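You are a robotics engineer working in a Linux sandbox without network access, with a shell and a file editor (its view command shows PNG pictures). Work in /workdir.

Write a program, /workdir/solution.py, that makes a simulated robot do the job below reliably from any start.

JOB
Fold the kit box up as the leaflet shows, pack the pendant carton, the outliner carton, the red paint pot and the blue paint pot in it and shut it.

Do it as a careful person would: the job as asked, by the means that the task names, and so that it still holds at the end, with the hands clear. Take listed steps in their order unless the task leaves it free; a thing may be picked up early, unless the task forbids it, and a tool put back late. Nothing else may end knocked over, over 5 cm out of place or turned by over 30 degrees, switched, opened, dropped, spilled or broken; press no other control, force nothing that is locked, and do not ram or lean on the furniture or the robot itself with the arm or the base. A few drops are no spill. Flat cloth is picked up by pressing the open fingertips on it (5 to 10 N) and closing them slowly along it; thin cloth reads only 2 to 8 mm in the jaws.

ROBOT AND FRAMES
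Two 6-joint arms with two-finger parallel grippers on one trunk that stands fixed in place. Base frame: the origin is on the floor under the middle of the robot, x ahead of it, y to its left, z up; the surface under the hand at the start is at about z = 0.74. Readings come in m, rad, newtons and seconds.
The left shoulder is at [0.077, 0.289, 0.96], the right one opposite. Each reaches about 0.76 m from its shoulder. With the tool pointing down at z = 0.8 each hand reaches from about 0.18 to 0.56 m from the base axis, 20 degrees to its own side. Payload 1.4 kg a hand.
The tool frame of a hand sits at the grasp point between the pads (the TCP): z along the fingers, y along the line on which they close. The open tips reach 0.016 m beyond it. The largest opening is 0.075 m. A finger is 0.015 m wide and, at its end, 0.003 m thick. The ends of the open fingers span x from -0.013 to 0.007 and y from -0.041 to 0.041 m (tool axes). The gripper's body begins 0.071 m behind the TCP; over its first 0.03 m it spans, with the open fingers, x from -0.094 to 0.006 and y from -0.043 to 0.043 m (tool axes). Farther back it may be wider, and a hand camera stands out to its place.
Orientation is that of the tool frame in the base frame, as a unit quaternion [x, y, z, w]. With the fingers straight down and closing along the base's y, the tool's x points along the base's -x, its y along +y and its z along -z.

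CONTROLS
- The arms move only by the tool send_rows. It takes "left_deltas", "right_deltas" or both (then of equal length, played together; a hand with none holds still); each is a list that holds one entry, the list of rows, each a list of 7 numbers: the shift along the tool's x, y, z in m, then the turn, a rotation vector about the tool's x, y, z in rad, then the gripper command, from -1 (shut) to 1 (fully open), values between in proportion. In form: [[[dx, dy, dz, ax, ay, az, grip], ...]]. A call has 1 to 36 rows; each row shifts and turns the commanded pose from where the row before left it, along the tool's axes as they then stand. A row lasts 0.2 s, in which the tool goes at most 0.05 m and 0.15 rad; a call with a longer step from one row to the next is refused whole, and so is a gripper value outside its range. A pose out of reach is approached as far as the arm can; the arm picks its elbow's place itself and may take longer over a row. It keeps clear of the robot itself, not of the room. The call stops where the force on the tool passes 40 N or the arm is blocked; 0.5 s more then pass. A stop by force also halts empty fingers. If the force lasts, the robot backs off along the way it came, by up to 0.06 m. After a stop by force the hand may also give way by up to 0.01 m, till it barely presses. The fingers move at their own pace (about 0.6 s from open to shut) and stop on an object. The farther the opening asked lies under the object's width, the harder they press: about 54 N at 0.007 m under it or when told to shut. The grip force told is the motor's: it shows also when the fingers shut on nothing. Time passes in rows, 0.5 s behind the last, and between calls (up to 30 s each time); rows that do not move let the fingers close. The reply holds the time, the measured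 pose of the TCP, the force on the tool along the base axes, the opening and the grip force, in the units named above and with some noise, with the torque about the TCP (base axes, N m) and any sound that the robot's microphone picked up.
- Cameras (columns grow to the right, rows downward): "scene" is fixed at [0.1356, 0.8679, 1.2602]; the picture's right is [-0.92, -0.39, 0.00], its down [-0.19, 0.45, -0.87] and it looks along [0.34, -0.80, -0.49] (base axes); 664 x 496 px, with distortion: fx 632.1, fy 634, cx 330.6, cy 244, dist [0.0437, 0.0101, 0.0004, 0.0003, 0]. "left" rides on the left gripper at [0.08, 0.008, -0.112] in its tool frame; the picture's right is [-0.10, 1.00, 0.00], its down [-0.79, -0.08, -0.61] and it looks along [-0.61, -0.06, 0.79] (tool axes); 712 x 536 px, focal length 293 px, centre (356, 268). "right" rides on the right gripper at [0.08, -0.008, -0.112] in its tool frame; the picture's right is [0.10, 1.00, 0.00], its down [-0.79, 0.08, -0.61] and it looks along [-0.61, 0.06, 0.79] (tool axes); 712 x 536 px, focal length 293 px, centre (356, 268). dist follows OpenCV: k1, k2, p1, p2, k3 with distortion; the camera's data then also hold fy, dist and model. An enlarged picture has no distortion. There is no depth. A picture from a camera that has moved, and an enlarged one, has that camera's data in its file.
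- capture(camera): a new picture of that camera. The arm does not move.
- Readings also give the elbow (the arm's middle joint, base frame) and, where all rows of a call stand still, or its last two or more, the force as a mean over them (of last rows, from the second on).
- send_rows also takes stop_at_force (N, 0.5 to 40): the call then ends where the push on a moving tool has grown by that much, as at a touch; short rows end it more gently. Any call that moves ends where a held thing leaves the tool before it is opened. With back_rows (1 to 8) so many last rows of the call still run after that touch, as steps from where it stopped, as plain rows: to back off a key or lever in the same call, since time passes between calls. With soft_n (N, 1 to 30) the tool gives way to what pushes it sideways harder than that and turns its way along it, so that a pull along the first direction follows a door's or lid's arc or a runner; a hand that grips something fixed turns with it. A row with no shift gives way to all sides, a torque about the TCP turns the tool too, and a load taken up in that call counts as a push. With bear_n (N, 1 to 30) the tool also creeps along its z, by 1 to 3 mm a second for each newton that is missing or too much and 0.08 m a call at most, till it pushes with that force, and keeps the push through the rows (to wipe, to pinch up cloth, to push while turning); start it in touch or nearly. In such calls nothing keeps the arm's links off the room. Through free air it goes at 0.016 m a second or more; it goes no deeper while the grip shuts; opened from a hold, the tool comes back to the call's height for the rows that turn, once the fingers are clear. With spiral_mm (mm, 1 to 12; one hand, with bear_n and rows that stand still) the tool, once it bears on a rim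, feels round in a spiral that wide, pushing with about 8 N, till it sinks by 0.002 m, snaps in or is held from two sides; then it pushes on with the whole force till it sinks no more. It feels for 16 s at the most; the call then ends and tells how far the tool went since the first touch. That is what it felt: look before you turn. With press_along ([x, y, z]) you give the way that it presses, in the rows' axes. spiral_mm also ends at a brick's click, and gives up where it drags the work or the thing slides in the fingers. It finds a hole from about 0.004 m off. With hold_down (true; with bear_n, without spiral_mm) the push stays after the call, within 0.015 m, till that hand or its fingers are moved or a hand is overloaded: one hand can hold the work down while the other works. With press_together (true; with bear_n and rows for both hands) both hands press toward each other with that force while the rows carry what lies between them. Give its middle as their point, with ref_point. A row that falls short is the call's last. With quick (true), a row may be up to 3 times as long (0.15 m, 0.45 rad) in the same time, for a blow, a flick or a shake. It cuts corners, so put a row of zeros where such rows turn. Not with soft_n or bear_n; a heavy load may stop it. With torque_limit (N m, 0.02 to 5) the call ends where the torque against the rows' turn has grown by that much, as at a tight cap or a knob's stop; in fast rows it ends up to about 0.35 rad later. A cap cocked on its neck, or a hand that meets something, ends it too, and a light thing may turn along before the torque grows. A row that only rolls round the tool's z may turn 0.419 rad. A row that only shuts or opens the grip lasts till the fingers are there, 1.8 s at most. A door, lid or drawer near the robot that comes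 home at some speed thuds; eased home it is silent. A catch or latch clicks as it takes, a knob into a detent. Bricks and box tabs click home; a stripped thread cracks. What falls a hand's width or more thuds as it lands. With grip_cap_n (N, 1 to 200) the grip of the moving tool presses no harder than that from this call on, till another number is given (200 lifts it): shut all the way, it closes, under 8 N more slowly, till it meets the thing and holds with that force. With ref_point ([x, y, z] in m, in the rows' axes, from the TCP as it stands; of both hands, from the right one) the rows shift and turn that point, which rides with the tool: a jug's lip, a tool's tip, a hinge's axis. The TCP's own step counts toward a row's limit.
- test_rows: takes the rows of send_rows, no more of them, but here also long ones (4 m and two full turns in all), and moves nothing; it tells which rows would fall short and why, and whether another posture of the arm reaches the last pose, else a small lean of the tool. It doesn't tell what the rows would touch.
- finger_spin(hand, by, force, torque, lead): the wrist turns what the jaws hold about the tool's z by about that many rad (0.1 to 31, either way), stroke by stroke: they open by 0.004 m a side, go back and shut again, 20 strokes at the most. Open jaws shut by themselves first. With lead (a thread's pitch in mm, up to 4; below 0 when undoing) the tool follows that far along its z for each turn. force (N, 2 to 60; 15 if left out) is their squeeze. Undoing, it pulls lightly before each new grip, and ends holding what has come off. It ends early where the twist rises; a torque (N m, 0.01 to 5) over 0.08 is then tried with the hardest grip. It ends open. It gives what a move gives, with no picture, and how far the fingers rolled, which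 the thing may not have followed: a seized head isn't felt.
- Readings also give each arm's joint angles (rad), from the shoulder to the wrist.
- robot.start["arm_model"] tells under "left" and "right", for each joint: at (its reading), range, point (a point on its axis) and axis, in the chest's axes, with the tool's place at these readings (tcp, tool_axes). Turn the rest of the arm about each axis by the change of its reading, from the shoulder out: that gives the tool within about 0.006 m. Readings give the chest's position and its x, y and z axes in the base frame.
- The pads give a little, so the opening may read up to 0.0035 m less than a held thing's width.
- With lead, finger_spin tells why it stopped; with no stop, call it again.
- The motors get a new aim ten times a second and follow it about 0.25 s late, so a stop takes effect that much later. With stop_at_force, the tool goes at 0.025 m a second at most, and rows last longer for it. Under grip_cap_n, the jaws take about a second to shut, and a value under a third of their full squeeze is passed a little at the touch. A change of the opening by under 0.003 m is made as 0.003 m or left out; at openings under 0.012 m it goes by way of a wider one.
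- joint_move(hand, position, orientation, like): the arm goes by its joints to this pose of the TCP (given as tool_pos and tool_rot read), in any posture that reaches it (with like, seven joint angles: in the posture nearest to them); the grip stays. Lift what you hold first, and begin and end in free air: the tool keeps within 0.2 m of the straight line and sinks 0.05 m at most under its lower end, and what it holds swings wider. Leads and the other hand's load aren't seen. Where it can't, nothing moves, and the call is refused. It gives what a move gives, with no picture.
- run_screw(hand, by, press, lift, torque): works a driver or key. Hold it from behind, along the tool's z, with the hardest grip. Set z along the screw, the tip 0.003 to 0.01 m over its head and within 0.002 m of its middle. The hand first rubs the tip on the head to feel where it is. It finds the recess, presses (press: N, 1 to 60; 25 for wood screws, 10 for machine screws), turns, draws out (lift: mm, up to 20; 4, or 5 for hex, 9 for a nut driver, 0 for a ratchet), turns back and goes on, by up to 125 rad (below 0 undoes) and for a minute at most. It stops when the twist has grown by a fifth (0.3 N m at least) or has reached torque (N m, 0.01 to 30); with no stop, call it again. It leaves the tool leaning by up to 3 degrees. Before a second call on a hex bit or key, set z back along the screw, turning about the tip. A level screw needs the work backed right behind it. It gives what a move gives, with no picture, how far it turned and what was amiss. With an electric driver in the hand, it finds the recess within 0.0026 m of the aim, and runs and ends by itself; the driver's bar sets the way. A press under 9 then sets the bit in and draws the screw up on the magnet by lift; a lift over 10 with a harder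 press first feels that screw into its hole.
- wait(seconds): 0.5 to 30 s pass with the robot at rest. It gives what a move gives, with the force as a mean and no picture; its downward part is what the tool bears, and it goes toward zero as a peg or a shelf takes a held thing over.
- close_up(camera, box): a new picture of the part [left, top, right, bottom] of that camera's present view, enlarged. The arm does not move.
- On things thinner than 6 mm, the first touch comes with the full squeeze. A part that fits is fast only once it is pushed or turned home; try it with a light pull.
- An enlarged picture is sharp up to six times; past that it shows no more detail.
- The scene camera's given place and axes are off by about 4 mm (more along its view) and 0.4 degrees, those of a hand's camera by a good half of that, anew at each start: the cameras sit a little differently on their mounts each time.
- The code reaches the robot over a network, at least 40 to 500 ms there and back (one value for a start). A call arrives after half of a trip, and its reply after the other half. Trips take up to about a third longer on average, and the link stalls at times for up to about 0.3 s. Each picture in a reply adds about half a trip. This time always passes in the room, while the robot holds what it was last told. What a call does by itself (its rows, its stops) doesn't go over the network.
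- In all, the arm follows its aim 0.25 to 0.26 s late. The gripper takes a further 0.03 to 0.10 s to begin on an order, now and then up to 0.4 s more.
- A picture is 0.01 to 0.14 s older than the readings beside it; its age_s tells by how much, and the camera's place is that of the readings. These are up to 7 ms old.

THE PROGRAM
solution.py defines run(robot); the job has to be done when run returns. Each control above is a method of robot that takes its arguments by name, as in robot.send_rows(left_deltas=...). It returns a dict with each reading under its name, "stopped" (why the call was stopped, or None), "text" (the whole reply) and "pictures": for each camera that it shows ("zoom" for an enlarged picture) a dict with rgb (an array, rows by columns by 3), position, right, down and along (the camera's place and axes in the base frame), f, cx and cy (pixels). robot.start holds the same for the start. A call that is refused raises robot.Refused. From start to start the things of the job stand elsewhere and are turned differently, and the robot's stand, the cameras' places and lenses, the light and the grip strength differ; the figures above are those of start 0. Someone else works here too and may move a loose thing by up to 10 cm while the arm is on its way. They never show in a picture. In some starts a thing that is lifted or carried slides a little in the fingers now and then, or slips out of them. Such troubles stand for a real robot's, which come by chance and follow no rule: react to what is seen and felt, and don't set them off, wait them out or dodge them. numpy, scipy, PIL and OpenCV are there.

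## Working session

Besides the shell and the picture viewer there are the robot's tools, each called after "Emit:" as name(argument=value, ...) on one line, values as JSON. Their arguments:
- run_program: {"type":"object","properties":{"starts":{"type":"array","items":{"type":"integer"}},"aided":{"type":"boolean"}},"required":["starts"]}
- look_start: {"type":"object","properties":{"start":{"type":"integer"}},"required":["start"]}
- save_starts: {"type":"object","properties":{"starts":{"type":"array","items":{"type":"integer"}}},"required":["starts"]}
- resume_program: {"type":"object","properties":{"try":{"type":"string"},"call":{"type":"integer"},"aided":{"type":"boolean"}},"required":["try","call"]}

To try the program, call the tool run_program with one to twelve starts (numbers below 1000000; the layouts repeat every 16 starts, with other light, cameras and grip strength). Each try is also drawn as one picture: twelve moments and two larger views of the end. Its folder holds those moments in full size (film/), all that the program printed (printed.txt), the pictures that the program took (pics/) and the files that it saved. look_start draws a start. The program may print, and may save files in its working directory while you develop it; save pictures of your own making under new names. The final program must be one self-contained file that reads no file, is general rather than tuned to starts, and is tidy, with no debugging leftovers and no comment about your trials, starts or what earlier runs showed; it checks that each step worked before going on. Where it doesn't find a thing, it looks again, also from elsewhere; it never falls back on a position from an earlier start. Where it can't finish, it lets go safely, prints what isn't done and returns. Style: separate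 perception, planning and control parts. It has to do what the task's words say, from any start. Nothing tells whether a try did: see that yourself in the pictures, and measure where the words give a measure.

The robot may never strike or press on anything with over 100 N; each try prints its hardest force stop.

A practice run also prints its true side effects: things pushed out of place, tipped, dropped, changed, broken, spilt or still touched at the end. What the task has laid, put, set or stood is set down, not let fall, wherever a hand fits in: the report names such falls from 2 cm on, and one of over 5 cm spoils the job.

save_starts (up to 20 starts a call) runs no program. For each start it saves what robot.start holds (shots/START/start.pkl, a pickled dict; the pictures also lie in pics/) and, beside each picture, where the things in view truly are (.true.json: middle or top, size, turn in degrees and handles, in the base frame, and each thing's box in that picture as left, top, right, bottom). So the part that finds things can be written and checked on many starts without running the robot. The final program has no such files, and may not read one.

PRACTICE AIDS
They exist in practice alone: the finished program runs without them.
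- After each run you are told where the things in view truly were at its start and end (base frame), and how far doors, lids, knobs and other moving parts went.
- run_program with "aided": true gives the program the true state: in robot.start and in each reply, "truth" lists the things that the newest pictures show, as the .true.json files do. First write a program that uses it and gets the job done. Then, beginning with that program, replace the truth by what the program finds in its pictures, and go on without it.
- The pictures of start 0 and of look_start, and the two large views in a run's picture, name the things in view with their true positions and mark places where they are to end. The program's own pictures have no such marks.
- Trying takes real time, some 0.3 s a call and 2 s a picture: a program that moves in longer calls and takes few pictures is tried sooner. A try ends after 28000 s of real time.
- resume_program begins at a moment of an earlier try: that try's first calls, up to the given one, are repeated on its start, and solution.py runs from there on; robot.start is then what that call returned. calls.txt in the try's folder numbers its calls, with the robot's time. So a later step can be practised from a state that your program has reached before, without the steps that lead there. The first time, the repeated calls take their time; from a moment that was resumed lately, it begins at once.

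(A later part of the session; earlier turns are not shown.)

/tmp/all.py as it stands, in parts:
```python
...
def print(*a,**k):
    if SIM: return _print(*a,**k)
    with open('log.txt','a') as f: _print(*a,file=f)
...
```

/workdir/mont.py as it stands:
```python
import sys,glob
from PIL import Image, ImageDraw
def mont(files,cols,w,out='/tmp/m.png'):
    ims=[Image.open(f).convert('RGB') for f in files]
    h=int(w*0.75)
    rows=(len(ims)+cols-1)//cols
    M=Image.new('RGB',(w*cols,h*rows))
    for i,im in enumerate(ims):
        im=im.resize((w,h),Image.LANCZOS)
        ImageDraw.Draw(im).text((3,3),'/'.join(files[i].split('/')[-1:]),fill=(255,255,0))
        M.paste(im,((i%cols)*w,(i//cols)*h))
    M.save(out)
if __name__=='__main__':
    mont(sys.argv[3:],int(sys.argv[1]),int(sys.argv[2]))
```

Emit:
resume_program(try="057_start7", call=948, aided=true)

```text
start 7: the program ran to its end; ended at 2363 s after 4 calls; force stops 0; side effects: kit box back is still touched; kit box flap is still touched; picture: runs/061_start7/film.png
truly, at the start (base frame, m): kit box middle [0.458, 0.154, 0.741], turned 0.0 degrees; pendant carton middle [0.467, -0.142, 0.75], turned -23.0 degrees; kit box inside top [0.458, 0.156, 0.743], turned 0.0 degrees; outliner carton middle [0.403, -0.282, 0.75], turned -3.0 degrees; red paint pot middle [0.269, 0.054, 0.752], turned 173.0 degrees; blue paint pot middle [0.321, -0.14, 0.752], turned -171.0 degrees; kit box left side middle [0.355, 0.154, 0.741], turned to -0.0 degrees (shut 90.0, open 0.0); kit box left front ear middle [0.355, 0.047, 0.741], turned to -0.0 degrees (shut 90.0, open 0.0); kit box left back ear middle [0.355, 0.262, 0.741], turned to 0.0 degrees (shut 90.0, open 0.0); kit box front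 wall middle [0.458, 0.046, 0.741], turned to -0.0 degrees (shut 90.0, open 0.0); kit box wall top middle [0.458, 0.016, 0.741], turned to -0.0 degrees (shut 90.0, open 0.0); kit box inner wall middle [0.458, -0.013, 0.741], turned to -0.0 degrees (shut 90.0, open 0.0); kit box back wall middle [0.458, 0.262, 0.741], turned to -0.0 degrees (shut 90.0, open 0.0); kit box left lid wing middle [0.366, 0.369, 0.741], turned to 0.0 degrees (shut 90.0, open 0.0); kit box right side middle [0.561, 0.154, 0.741], turned to -0.0 degrees (shut 90.0, open 0.0); kit box right front ear middle [0.561, 0.047, 0.741], turned to -0.0 degrees (shut 90.0, open 0.0)
truly, at the end (base frame, m): kit box middle [0.374, 0.024, 0.741], turned -2.0 degrees; kit box lid flap middle [0.372, -0.047, 0.818], turned to 81.5 degrees (shut 90.0, open 0.0); kit box wall top middle [0.372, -0.054, 0.795], turned to 84.1 degrees (shut 90.0, open 0.0); kit box back wall middle [0.377, 0.107, 0.768], turned to 86.1 degrees (shut 90.0, open 0.0); kit box lid middle [0.375, 0.036, 0.816], turned to 77.5 degrees (shut 90.0, open 0.0); kit box inner wall middle [0.372, -0.051, 0.769], turned to 95.1 degrees (shut 90.0, open 0.0); kit box front wall middle [0.372, -0.058, 0.768], turned to 89.5 degrees (shut 90.0, open 0.0); kit box left back ear middle [0.329, 0.104, 0.769], turned to 89.3 degrees (shut 90.0, open 0.0); kit box left front ear middle [0.324, -0.053, 0.769], turned to 89.6 degrees (shut 90.0, open 0.0); kit box right side middle [0.451, 0.022, 0.768], turned to 89.3 degrees (shut 90.0, open 0.0); kit box left lid wing middle [0.303, 0.029, 0.797], turned to 91.8 degrees (shut 90.0, open 0.0); kit box left side middle [0.297, 0.027, 0.768], turned to 88.9 degrees (shut 90.0, open 0.0); leaflet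 middle [0.745, 0.061, 0.873], turned -105.0 degrees
truly, parts that move: kit box left side turns from 90 (shut) to 0 (open) degrees: -0 at the start, -0 to 88.9 on the way, 88.9 at the end; kit box left front ear turns from 90 (shut) to 0 (open) degrees: -0 at the start, -0 to 89.6 on the way, 89.6 at the end; kit box left back ear turns from 90 (shut) to 0 (open) degrees: 0 at the start, 0 to 89.6 on the way, 89.3 at the end; kit box front wall turns from 90 (shut) to 0 (open) degrees: -0 at the start, -0 to 89.5 on the way, 89.5 at the end; kit box wall top turns from 90 (shut) to 0 (open) degrees: -0 at the start, -0 to 84.1 on the way, 84.1 at the end; kit box inner wall turns from 90 (shut) to 0 (open) degrees: -0 at the start, -0 to 95.1 on the way, 95.1 at the end; kit box back wall turns from 90 (shut) to 0 (open) degrees: -0 at the start, -0 to 90 on the way, 86.1 at the end; kit box left lid wing turns from 90 (shut) to 0 (open) degrees: 0 at the start, 0 to 92 on the way, 91.8 at the end
```

```bash
cd /workdir && cat runs/061*/log.txt; python3 mont.py 2 700 $(ls runs/060*/pics/*zoom.png | tail -1) $(ls runs/061*/pics/*zoom.png | tail -1) $(ls -v runs/060*/pics/*right.png | tail -1) $(ls -v runs/061*/pics/*right.png | tail -1)
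```

```text
scene None {'lid flap': 81.5, 'back wall': 86.1, 'lid': 77.5, 'right side': 89.3, 'left lid wing': 91.8, 'left side': 88.9} [([0.374, 0.024, 0.741], -2.0)]
left None {'lid flap': 81.5, 'back wall': 86.1, 'lid': 77.5, 'right side': 89.3, 'left lid wing': 91.8, 'left side': 88.9} [([0.374, 0.024, 0.741], -2.0)]
right None {'lid flap': 81.5, 'back wall': 86.1, 'lid': 77.5, 'right side': 89.3, 'left lid wing': 91.8, 'left side': 88.9} [([0.374, 0.024, 0.741], -2.0)]
{'left_tool_pos': [0.3978, 0.0907, 0.8111], 'left_contact_force': [-8.6, 5.5, 2.4], 'right_tool_pos': [0.3697, -0.0388, 0.85], 'right_contact_force': [-0.4, -2.8, 6.3]}
```

View /tmp/m.png

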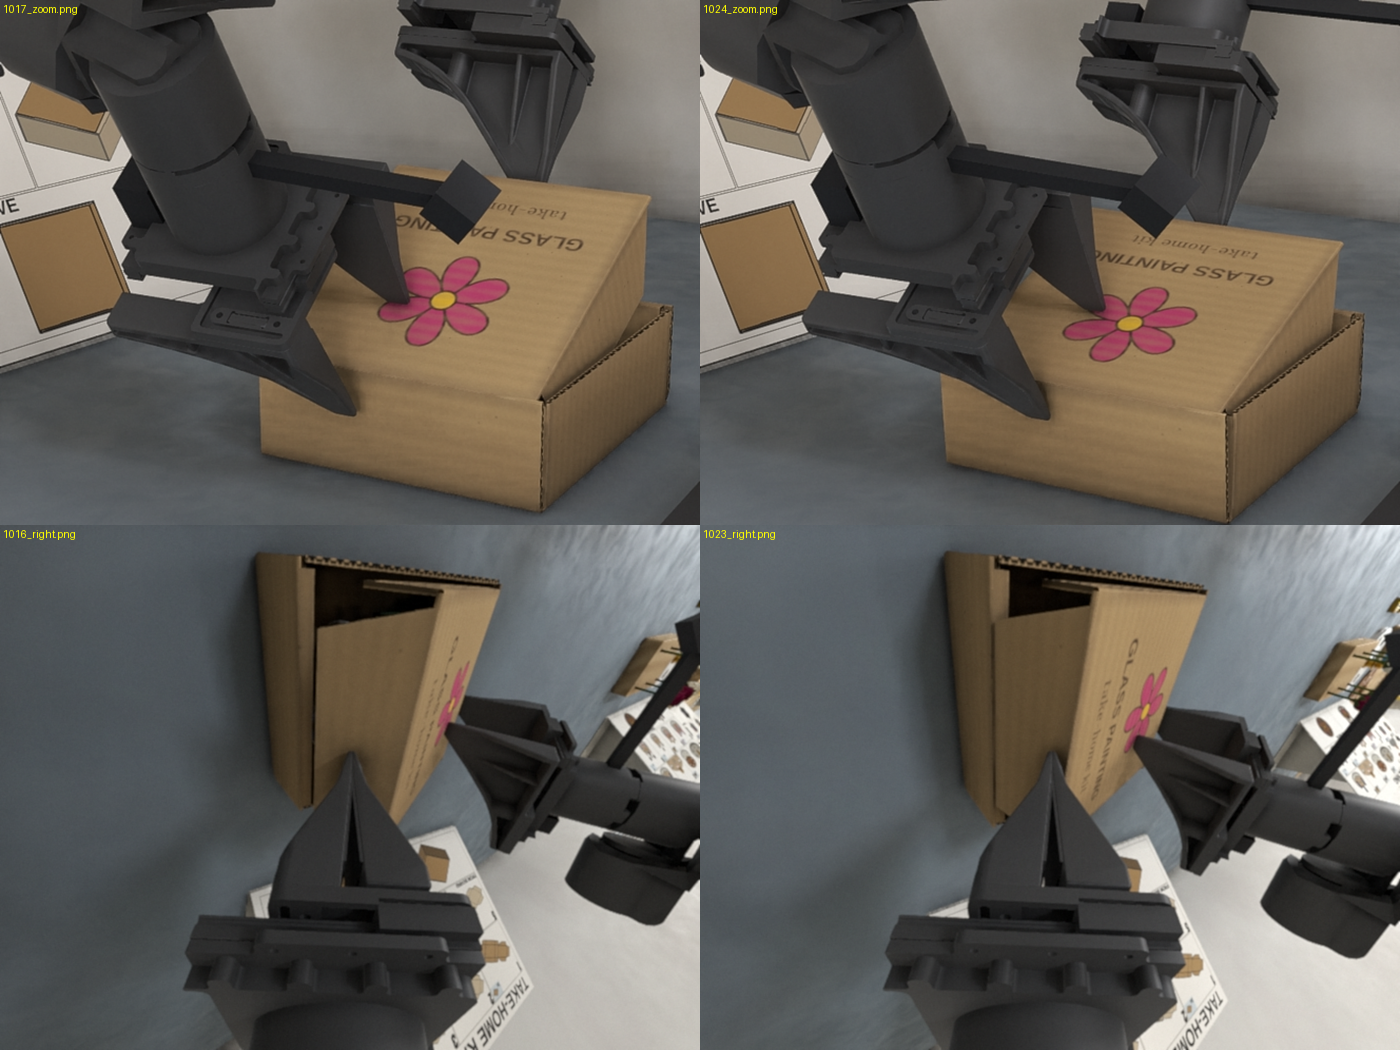

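```bash
cd /workdir && sed -n '/^class Tracker/,/^class Survey/p' src/c_perception.py; sed -n '/^def locate_box/,/^def /p' src/c_perception.py
```

```text
class Tracker:
    """Kalman filter over the box's place, the angles of its creases and the errors of both arms."""

    PLACE, ANGLES = np.arange(3), 3 + np.arange(len(CREASES))
    ERRORS = {name: 3 + len(CREASES) + i * len(Arm.ERROR_SPREAD) + np.arange(len(Arm.ERROR_SPREAD)) for i, name in enumerate(HANDS)}
    ENOUGH = 0.6  # share of the outline that a picture has to confirm
    RADII = 45, 32, 24, 16, 10, 8, 6, 5, 4, 3  # pixels within which edges are sought

    def __init__(self, arms):
        self.arms = arms
        spread = np.r_[np.ones(3), np.full(len(CREASES), 0.2), Arm.ERROR_SPREAD, Arm.ERROR_SPREAD]
        self.state, self.covariance = np.zeros(len(spread)), np.diag(spread ** 2)
        for name, arm in arms.items():  # the readings are about right in front of each shoulder
            place = vec(350, -300, 850) * arm.mirror
            q = arm.joints(place, DOWN)
            slopes = np.zeros((3, len(spread)))
            slopes[:, self.ERRORS[name]] = self.camera_slopes(lambda errors: arm.true_pose(q, errors), arm.errors)[:3]
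            self.adopt(*self.solve(self.state, slopes, place - 3 * Z - arm.true_pose(q)[0], 1 / vec(3, 3, 8) ** 2))

    def adopt(self, state, covariance):
        self.state, self.covariance = state, covariance
        for name, arm in self.arms.items():
            arm.errors = state[self.ERRORS[name]]

    def box(self, state=None):
        state = self.state if state is None else state
        return Box(turn(Z, state[2]), vec(*state[:2], TABLE), dict(zip(["base"] + CREASES, [0.0, *state[self.ANGLES]])))

    def angles(self, names):
        return self.ANGLES[[CREASES.index(name) for name in names]]

    def reset(self, index, values, spread):
        state, covariance = self.state.copy(), self.covariance.copy()
        covariance[index], covariance[:, index] = 0, 0
        state[index], covariance[index, index] = values, np.square(spread)
        self.adopt(state, covariance)

    def forget_posture(self, hand):
        self.reset(self.ERRORS[hand][Arm.LOCAL], 0, Arm.ERROR_SPREAD[Arm.LOCAL])

    def expect(self, box, shift=8.0, swivel=3.0):
        """The box has been handled, and should now be like this."""
        angles = np.array([box.angles[name] for name in CREASES])
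        self.reset(self.PLACE, (*box.origin[:2], box.yaw), (shift, shift, swivel))
        fixed = np.isin(CREASES, list(LATCHED)) & box.latched
        self.reset(self.ANGLES, angles, np.where(fixed, 0.4, np.interp(angles, (4, 20), (0.4, max(swivel, 3.0)))))

    @staticmethod
    def camera_slopes(pose, errors):
        """How a pose shifts and turns with each of the arm's errors."""
        p, R = pose(errors + np.vstack([np.zeros(len(errors)), np.diag(Arm.ERROR_SPREAD * 1e-3)]))
        return (np.column_stack([p[1:] - p[0], log_rot(R[1:] @ R[0].T)]) / (Arm.ERROR_SPREAD[:, None] * 1e-3)).T

    def solve(self, state, slopes, misses, weights):
        """The state and its covariance after measurements that miss their values at this state."""
        inverse = np.linalg.inv(self.covariance)
        covariance = np.linalg.inv(inverse + slopes.T @ (slopes * weights[:, None]))
        return state + covariance @ (slopes.T @ (weights * misses) + inverse @ (self.state - state)), covariance

    def slopes(self, outline, marks, hand, camera_slopes):
        """How the marks move along their normals with each part of the state, and how far they may be off."""
        index, points, _, normals, _ = marks
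        camera, box = outline.camera, outline.box
        local = camera.local(points)
        scale = camera.focal / local[:, 2]
        pull = np.column_stack([normals, -(normals * local[:, :2]).sum(1) / local[:, 2]]) * scale[:, None] @ camera.axes.T
        moment = np.cross(points, pull)
        pivots, axes = box.hinges()
        slopes = np.zeros((len(index), len(self.state)))
        slopes[:, :2] = pull[:, :2]
        slopes[:, 2] = np.radians(moment[:, 2] - np.cross(box.origin, pull)[:, 2])
        slopes[:, self.ANGLES] = np.radians(moment @ axes.T - pull @ np.cross(axes, pivots).T) * RIMS.hangs_on[index]
        slopes[:, self.ERRORS[hand]] = -np.column_stack([pull, moment - np.cross(camera.eye, pull)]) @ camera_slopes
        return slopes, 0.8 + 0.7 * scale

    def fit(self, view, state, radii, ignored=()):
        """Fits the state to a picture, searching ever closer. Also tells for each mark on the outline if it was met."""
        hand, covariance = view.arm.name, self.covariance
        for radius in radii:
            errors = state[self.ERRORS[hand]]
            outline = Outline(self.box(state), view.camera(errors))
            camera_slopes = self.camera_slopes(lambda e: view.arm.camera_pose(view.q, e), errors)
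            parts = []
            for marks, find, doubt in ((outline.borders(), find_borders, 1.0), (outline.flutes(), find_flutes, 2.5)):
                marks = in_sight(view.free, [each[~RIMS.of(ignored)[marks[0]]] for each in marks])
                if len(marks[0]) and (find is find_borders or radius <= 8):
                    slopes, noise = self.slopes(outline, marks, hand, camera_slopes)
                    parts.append((slopes, doubt * noise, find(view, marks, radius), np.full(len(noise), find is find_borders)))
            if not parts:
                return state, covariance, np.zeros(0, bool)
            slopes, noise, misses, border = (np.concatenate(each) for each in zip(*parts))
            found, misses, better = ~np.isnan(misses), np.nan_to_num(misses), state
            for width in (1.0, 0.5, 0.25, 0.25):
                left = misses - slopes @ (better - state)
                weights = found / (1 + (left / (width * radius + 0.5)) ** 2) ** 2 / (noise * max(radius / 4, 1)) ** 2
                better, covariance = self.solve(state, slopes, misses, weights)
            state = better
        return state, covariance, (found & (np.abs(left) < noise))[border]

    def see_fingertips(self, views):
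        """Tells where the camera sits on the hand, from views with fully open jaws."""
        arm, sightings = views[0].arm, [each for view in views for each in find_fingertips(view)]
        for side in (1, -1):
            points, pixels = (np.array([each[i] for each in sightings if each[0][1] * side > 0]) for i in (0, 1))
            agreeing = [np.linalg.norm(pixels - pixel, axis=1) < 1.5 for pixel in pixels]
            if max(map(sum, agreeing), default=0) < 2:
                continue
            chosen = max(agreeing, key=sum)
            errors = arm.errors + np.vstack([0 * arm.errors, np.diag(Arm.ERROR_SPREAD * 1e-3)])
            seen = np.array([Camera(*arm.lens_pose(each), arm.focal, arm.centre).project(points[chosen].mean(0)) for each in errors])
            slopes = np.zeros((2, len(self.state)))
            slopes[:, self.ERRORS[arm.name]] = (seen[1:] - seen[0]).T / (Arm.ERROR_SPREAD * 1e-3)
            self.adopt(*self.solve(self.state, slopes, pixels[chosen].mean(0) - seen[0], np.full(2, 3.0)))

    def scan(self, views, loose):
        """Sets creases that may have any angle to those that explain the pictures best."""
        fitted = []
        for view in views:
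            self.forget_posture(view.arm.name)
            state = self.fit(view, self.state, self.RADII[:-3], loose)[0]
            fitted.append((view, self.box(state), view.camera(state[self.ERRORS[view.arm.name]])))
        angles = {name: self.box().angles[name] for name in loose}

        def worth(name, angle):
            return (sum(agreement(view, box.folded(angles | {name: angle}), camera) for view, box, camera in fitted)
                    - 5 * min(abs(angle - self.box().angles[name]), 35))

        for name in (*loose, *loose[-2::-1]):
            angles[name] = max(np.r_[angles[name], 0:97:6], key=partial(worth, name))
        self.reset(self.angles(loose), list(angles.values()), 7.0)

    def see(self, view, radius=24):
        """Takes a picture in, if the box can be fitted to it. Gives the share of the box's outline that was met,
        or None if too little of it is in sight."""
        self.forget_posture(view.arm.name)
        state, covariance, met = self.fit(view, self.state, [each for each in self.RADII if each <= radius])
        share = met.mean() if len(met) >= 40 else None
        if share and share >= self.ENOUGH:
            self.adopt(state, covariance)
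        return share

    def foresee(self, hand, q, free, wanted):
        """How unsure the wanted parts of the state would be after a picture from these joint angles."""
        arm = self.arms[hand]
        outline = Outline(self.box(), Camera(*arm.camera_pose(q), arm.focal, arm.centre))
        camera_slopes = self.camera_slopes(lambda errors: arm.camera_pose(q, errors), arm.errors)
        information = np.linalg.inv(self.covariance)
        for marks, doubt in ((outline.borders(), 1.0), (outline.flutes(), 4.0)):
            slopes, noise = self.slopes(outline, in_sight(free, marks), hand, camera_slopes)
            information += slopes.T @ (slopes / (doubt * noise[:, None]) ** 2)
        return np.linalg.slogdet(np.linalg.inv(information)[np.ix_(wanted, wanted)])[1]


# --- Finding things in maps of the table -----------------------------------------------

class Survey:
def locate_box(views, box):
    """Searches the whole table for a box that is folded like this one."""
    survey, points = Survey(views), box.moved(0, 0, 0).cloud()
    levels = 25 * np.round((points[:, 2] - TABLE) / 25)
    parts = [(survey.map("card", TABLE + level) * np.float32(np.mean(levels == level)), points[levels == level])
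             for level in set(levels)]
    origin, yaw, score = survey.match(parts, np.arange(-180, 180, 4))
    return box.moved(*origin[:2], yaw) if score > 0.25 else None


def item_pattern(survey, item, z, band):
```

```bash
cd /workdir && python3 - <<'E'
import re,glob,collections
H=collections.Counter()
for f in sorted(glob.glob('runs/05[57]*/log.txt')):
    step=''
    for l in open(f):
        if l.startswith('=='): step=l[3:].split('(')[0]
        if l.startswith('  box'):
            s=[x for x in l.split('|')[1].split()]
            t=[int(x) if x.isdigit() else -1 for x in s[-2:]]
            H[min(t)//5*5]+=1
            if min(t)<85: print(f[5:-8],step,l.strip()[:150])
print(sorted(H.items()))
E
```

```text
055_start0 lifting the wing+  box [375 123] 25 [ 1 -1] top=79/85 w+=1/2 | 95[3] 98 98 89 80
055_start1 lifting the side-  box [439 -20] 3 [-3  2] s-=81/78 | 98 99 96 93 98 94 97 100[1] 98 100 99 98 93 80
055_start1 lifting the wing+  box [373  16] 12 [ 0 -1] w+=0/0 be-=101/91 | 97[1] 82 93
055_start11 folding the side-  box [448 179] 39 [-2 -1] s-=87/86 be-=0/-8 fe-=0/-8 | 96[1] 90 77
055_start11 lifting the side+  box [374  38] 0 [ 4 -1] be-=0/-8 fe-=0/-8 | 80[2] 81 80
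055_start11 folding the front ear+  box [369  37] -1 [ 0 -2] fe+=87/88 fe-=-0/-9 | 93[1] 99[2] 88 76
055_start2 lifting the side-  box [364  36] 0 [-1  1] s-=79/75 | 99[1] 97 99 99 89 83
055_start2 latching the front wall  box [371 123] 15 [4 2]  | 93[1] 95 83
055_start3 folding the side-  box [469 115] 10 [-4  3] s-=84/81 | 98[1] 82 86
055_start3 lifting the wing-  box [367  10] -13 [ 0 -1] be+=97/87 w-=88/83 | 98[0] 97 97 98 96 74
055_start3 folding the wing-  box [369  11] -15 [0 1] be+=96/87 w-=89/88 | 95[3] 96 83
055_start3 raising the lid  box [371   8] -14 [ 3 -1] back=29/31 lid=2/-0 | 95[3] 85[2] 93 84
055_start8 folding the side+  box [427  75] 164 [-9 -6] s+=87/80 | 98[0] 65 80
055_start9 lifting the side-  box [373  40] -12 [ 0 -2] s-=60/59 | 99[1] 99 98 99 98 75
057_start11 folding the side-  box [446 178] 39 [-2  0] s-=87/86 be-=0/-7 fe-=0/-7 | 96[1] 89 77
057_start11 lifting the side+  box [374  39] 12 [1 0] be-=0/-7 fe-=0/-7 | 86[2] 90 82
057_start11 folding the front ear+  box [364  29] 13 [ 1 -2] fe+=99/92 fe-=-0/-7 | 97[2] 90[3] 82 89
057_start12 lifting the side-  box [377 136] -37 [-2  0] s-=51/50 | 97[1] 98 98 98 98 82
057_start13 lifting the wing+  box [388   0] 24 [ 2 -1] top=79/90 w+=42/42 | 90[3] 93 93 84 89
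057_start14 folding the front ear+  box [368  39] -1 [-2  0] fe+=88/87 | 91[0] 100[1] 84 92
057_start15 folding the front ear-  box [370  43] -11 [ 2 -4] fe-=85/86 | 86[0] 95[1] 83 96
057_start19 folding the side-  box [473 113] 11 [-3  1] s-=83/81 | 98[1] 82 91
057_start19 lifting the wing+  box [394   1] 23 [2 0] w+=81/80 | 92[2] 91 91 92 96 82
057_start7 lifting the inner  box [344  36] 13 [1 1] inner=37/38 s-=71/80 | 99[1] 95 95 92 96 84
057_start7 shutting the lid  box [372  11] -3 [0 1] top=79/84 inner=101/95 back=55/(51) lid=53/57 flap=88/-2 w+=87/96 | 93[1] 95[1] 81[0] 98[1] 96[1] 86[2] 91 55 91 55 43 83 69
057_start7 shutting the lid  box [374 -91] 0 [2 1] back=82/50 lid=-2/54 flap=90/-2 w+=90/97 | 61 53 61 59 4 18 4 18 18 52 62 52 62 61
057_start7 shutting the lid  box [ 383 -101] -6 [0 2] back=56/52 lid=53/58 flap=88/-2 | 79[1] 59[1] 53 85 53 85 27 77 69
057_start7 shutting the lid  box [ 374 -204] 175 [ 3 -4] back=94/43 lid=84/56 flap=90/-2 w+=90/97 w-=89/84 | 85[1] 81[1] 12 7 12 7 18 62 75
057_start8 lifting the wing-  box [383   5] 157 [-3 -3] top=79/87 inner=101/92 w-=53/53 | 80[1] 80 79 77 90 82
[(60, 2), (65, 3), (70, 1), (75, 4), (80, 19), (85, 81), (90, 253), (95, 249)]
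```

```bash
cd /workdir && cat t/s1.py | head -40; cat t/w1.py
```

```text
import sys;sys.path.insert(0,'/workdir')
from sim import *
from multiprocessing import Pool
G=load();globals().update({k:v for k,v in G.items() if k[0]!='_' and k not in('load','run')})
st=pickle.load(open('/workdir/shots/9/start.pkl','rb'));A={h:Arm(h,st) for h in HANDS}
def box(x,y,yaw,ang): return Box(turn(Z,yaw),vec(x,y,740)).folded(ang)
def f(c):
    name,x,y,yaw=c
    return plan_ear(A,Room(box(x,y,yaw,{'side+':78,'side-':78,'inner':46})),name).score
def desc(R):
    z=-R[:,2];L=exp_rot(np.cross(Z,z)/max(np.linalg.norm(np.cross(Z,z)),1e-9)*np.arccos(np.clip(z[2],-1,1)));Y0=L.T@R@DOWN.T
    return '(%.0f %.0f,%.0f)'%(np.degrees(np.arctan2(Y0[1,0],Y0[0,0])),*np.degrees(np.arcsin(z[:2])))
if __name__=='__main__':
  for x in (360,400):
    for name in('front ear-','front ear+','back ear-','back ear+'):
        t=time.time();B=box(x,37,0,{'side+':78,'side-':78,'inner':46});p=plan_ear(A,Room(B),name)
        print(x,name,p.hand,'%.2f'%p.score,'%.1fs'%(time.time()-t),*[desc(g.R) for g in p.path],'hold',B.local(p.holder.p),desc(p.holder.R))
def why(arm,room,path,ignore=(),others=None):
    out=[]
    for g in path:
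        q=arm.true_joints(g.p-g.R@g.tip,g.R);mg=np.nan_to_num(np.minimum(q-arm.limits[0],arm.limits[1]-q),nan=-9)
        if mg.min()<.1: out.append('far' if mg.min()<-8 else 'q%d:%.2f'%(mg.argmin()+1,mg.min()));continue
        m,r=arm.spheres(q,g.grip or 0);m=m[FINGER_ENDS:];r=r[FINGER_ENDS:]
        c={'table':m[:,2]-740,'body':room.body_distance(m)+5}
        if room.box is not None: c|={n:room.box.distance(m,[k for k in PANELS if k!=n]) for n in PANELS if n not in ignore}
        if others is not None: c['other']=sphere_distance(m,others)
        k=min(c,key=lambda k:(c[k]-r).min());v=(c[k]-r).min();out.append('.' if v>10 else '%s#%d:%.0f'%(k,(c[k]-r).argmin()+FINGER_ENDS,v))
    return ' '.join(out)
def spy_paths():
    orig=G['plan_push']
    def pp(arms,room,paths,costs,places,ignore,*a):
        for h in HANDS:
            for p in paths[1::2]+paths[2::5]: print(h[0],desc(p[0].R),why(arms[h],room,p,ignore)[:200])
        return orig(arms,room,paths,costs,places,ignore,*a)
    G['plan_push']=pp
def room_of(B,corner=(200,-550),yaw=0): return Room(B,table=Table(vec(*corner,740),yaw))
def marked(run,task):
    "arms and room at a mark of a real run"
    D=pickle.load(open(f'/workdir/runs/{run}/data.pkl','rb'));S=[v for k,v in D['marks'].items() if task in k][0]
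    def un(o):
import sys;sys.path.insert(0,'/workdir/t')
from s1 import *
arms,room,D=marked('055_start2','lifting the wing+')
def table(name,x,y,yaw,arms=A):
    fold=Fold(name,45,(230,215,245),20,34,156,7)
    r=replace(room,box=room.box.moved(x,y,yaw),items={},table=Table(vec(200,-560,740),0))
    axis,out=(unit(e*(1,1,0)) for e in r.box.crease(name)[1:3]);res={}
    for hand,arm in arms.items():
        L=[Lever(hand,fold,pl,fold.foot(r.box,pl,27),axis,out,s,l*s) for pl in fold.places for s in(1,-1) for l in (0,4,8,12)]
        def sc(roll,w,h=0.): return ease(arm,r,np.array([l.foot+h*Z for l in L]),np.array([l.turn(roll) for l in L]),np.array([l.tip(w) for l in L]),w,None if h else -23*Z,ignore=family(name))
        flat=np.minimum(sc(-4,75),sc(-4,75,45))
        for roll in(30,36):
            t=np.minimum(flat,np.minimum(sc(roll,62),sc(roll,20)))
            for l,v in zip(L,t):
                k=(roll,abs(l.lean)>=8)
                if v>res.get(k,(-999,))[0]: res[k]=(v,hand[0]+('+' if l.side>0 else '-'))
    return '|'.join('%4.1f%s'%(max(res[k][0],-.9),res[k][1]) for k in((30,False),(30,True),(36,True)))
for name in('wing+','wing-'):
  print(name)
  for x in(345,372,400):
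    for y in(-60,-20,20,60):
        print(x,'%3d'%y,*[table(name,x,y,yaw) for yaw in(-24,-12,0,12,24,36)],sep='   ')
```

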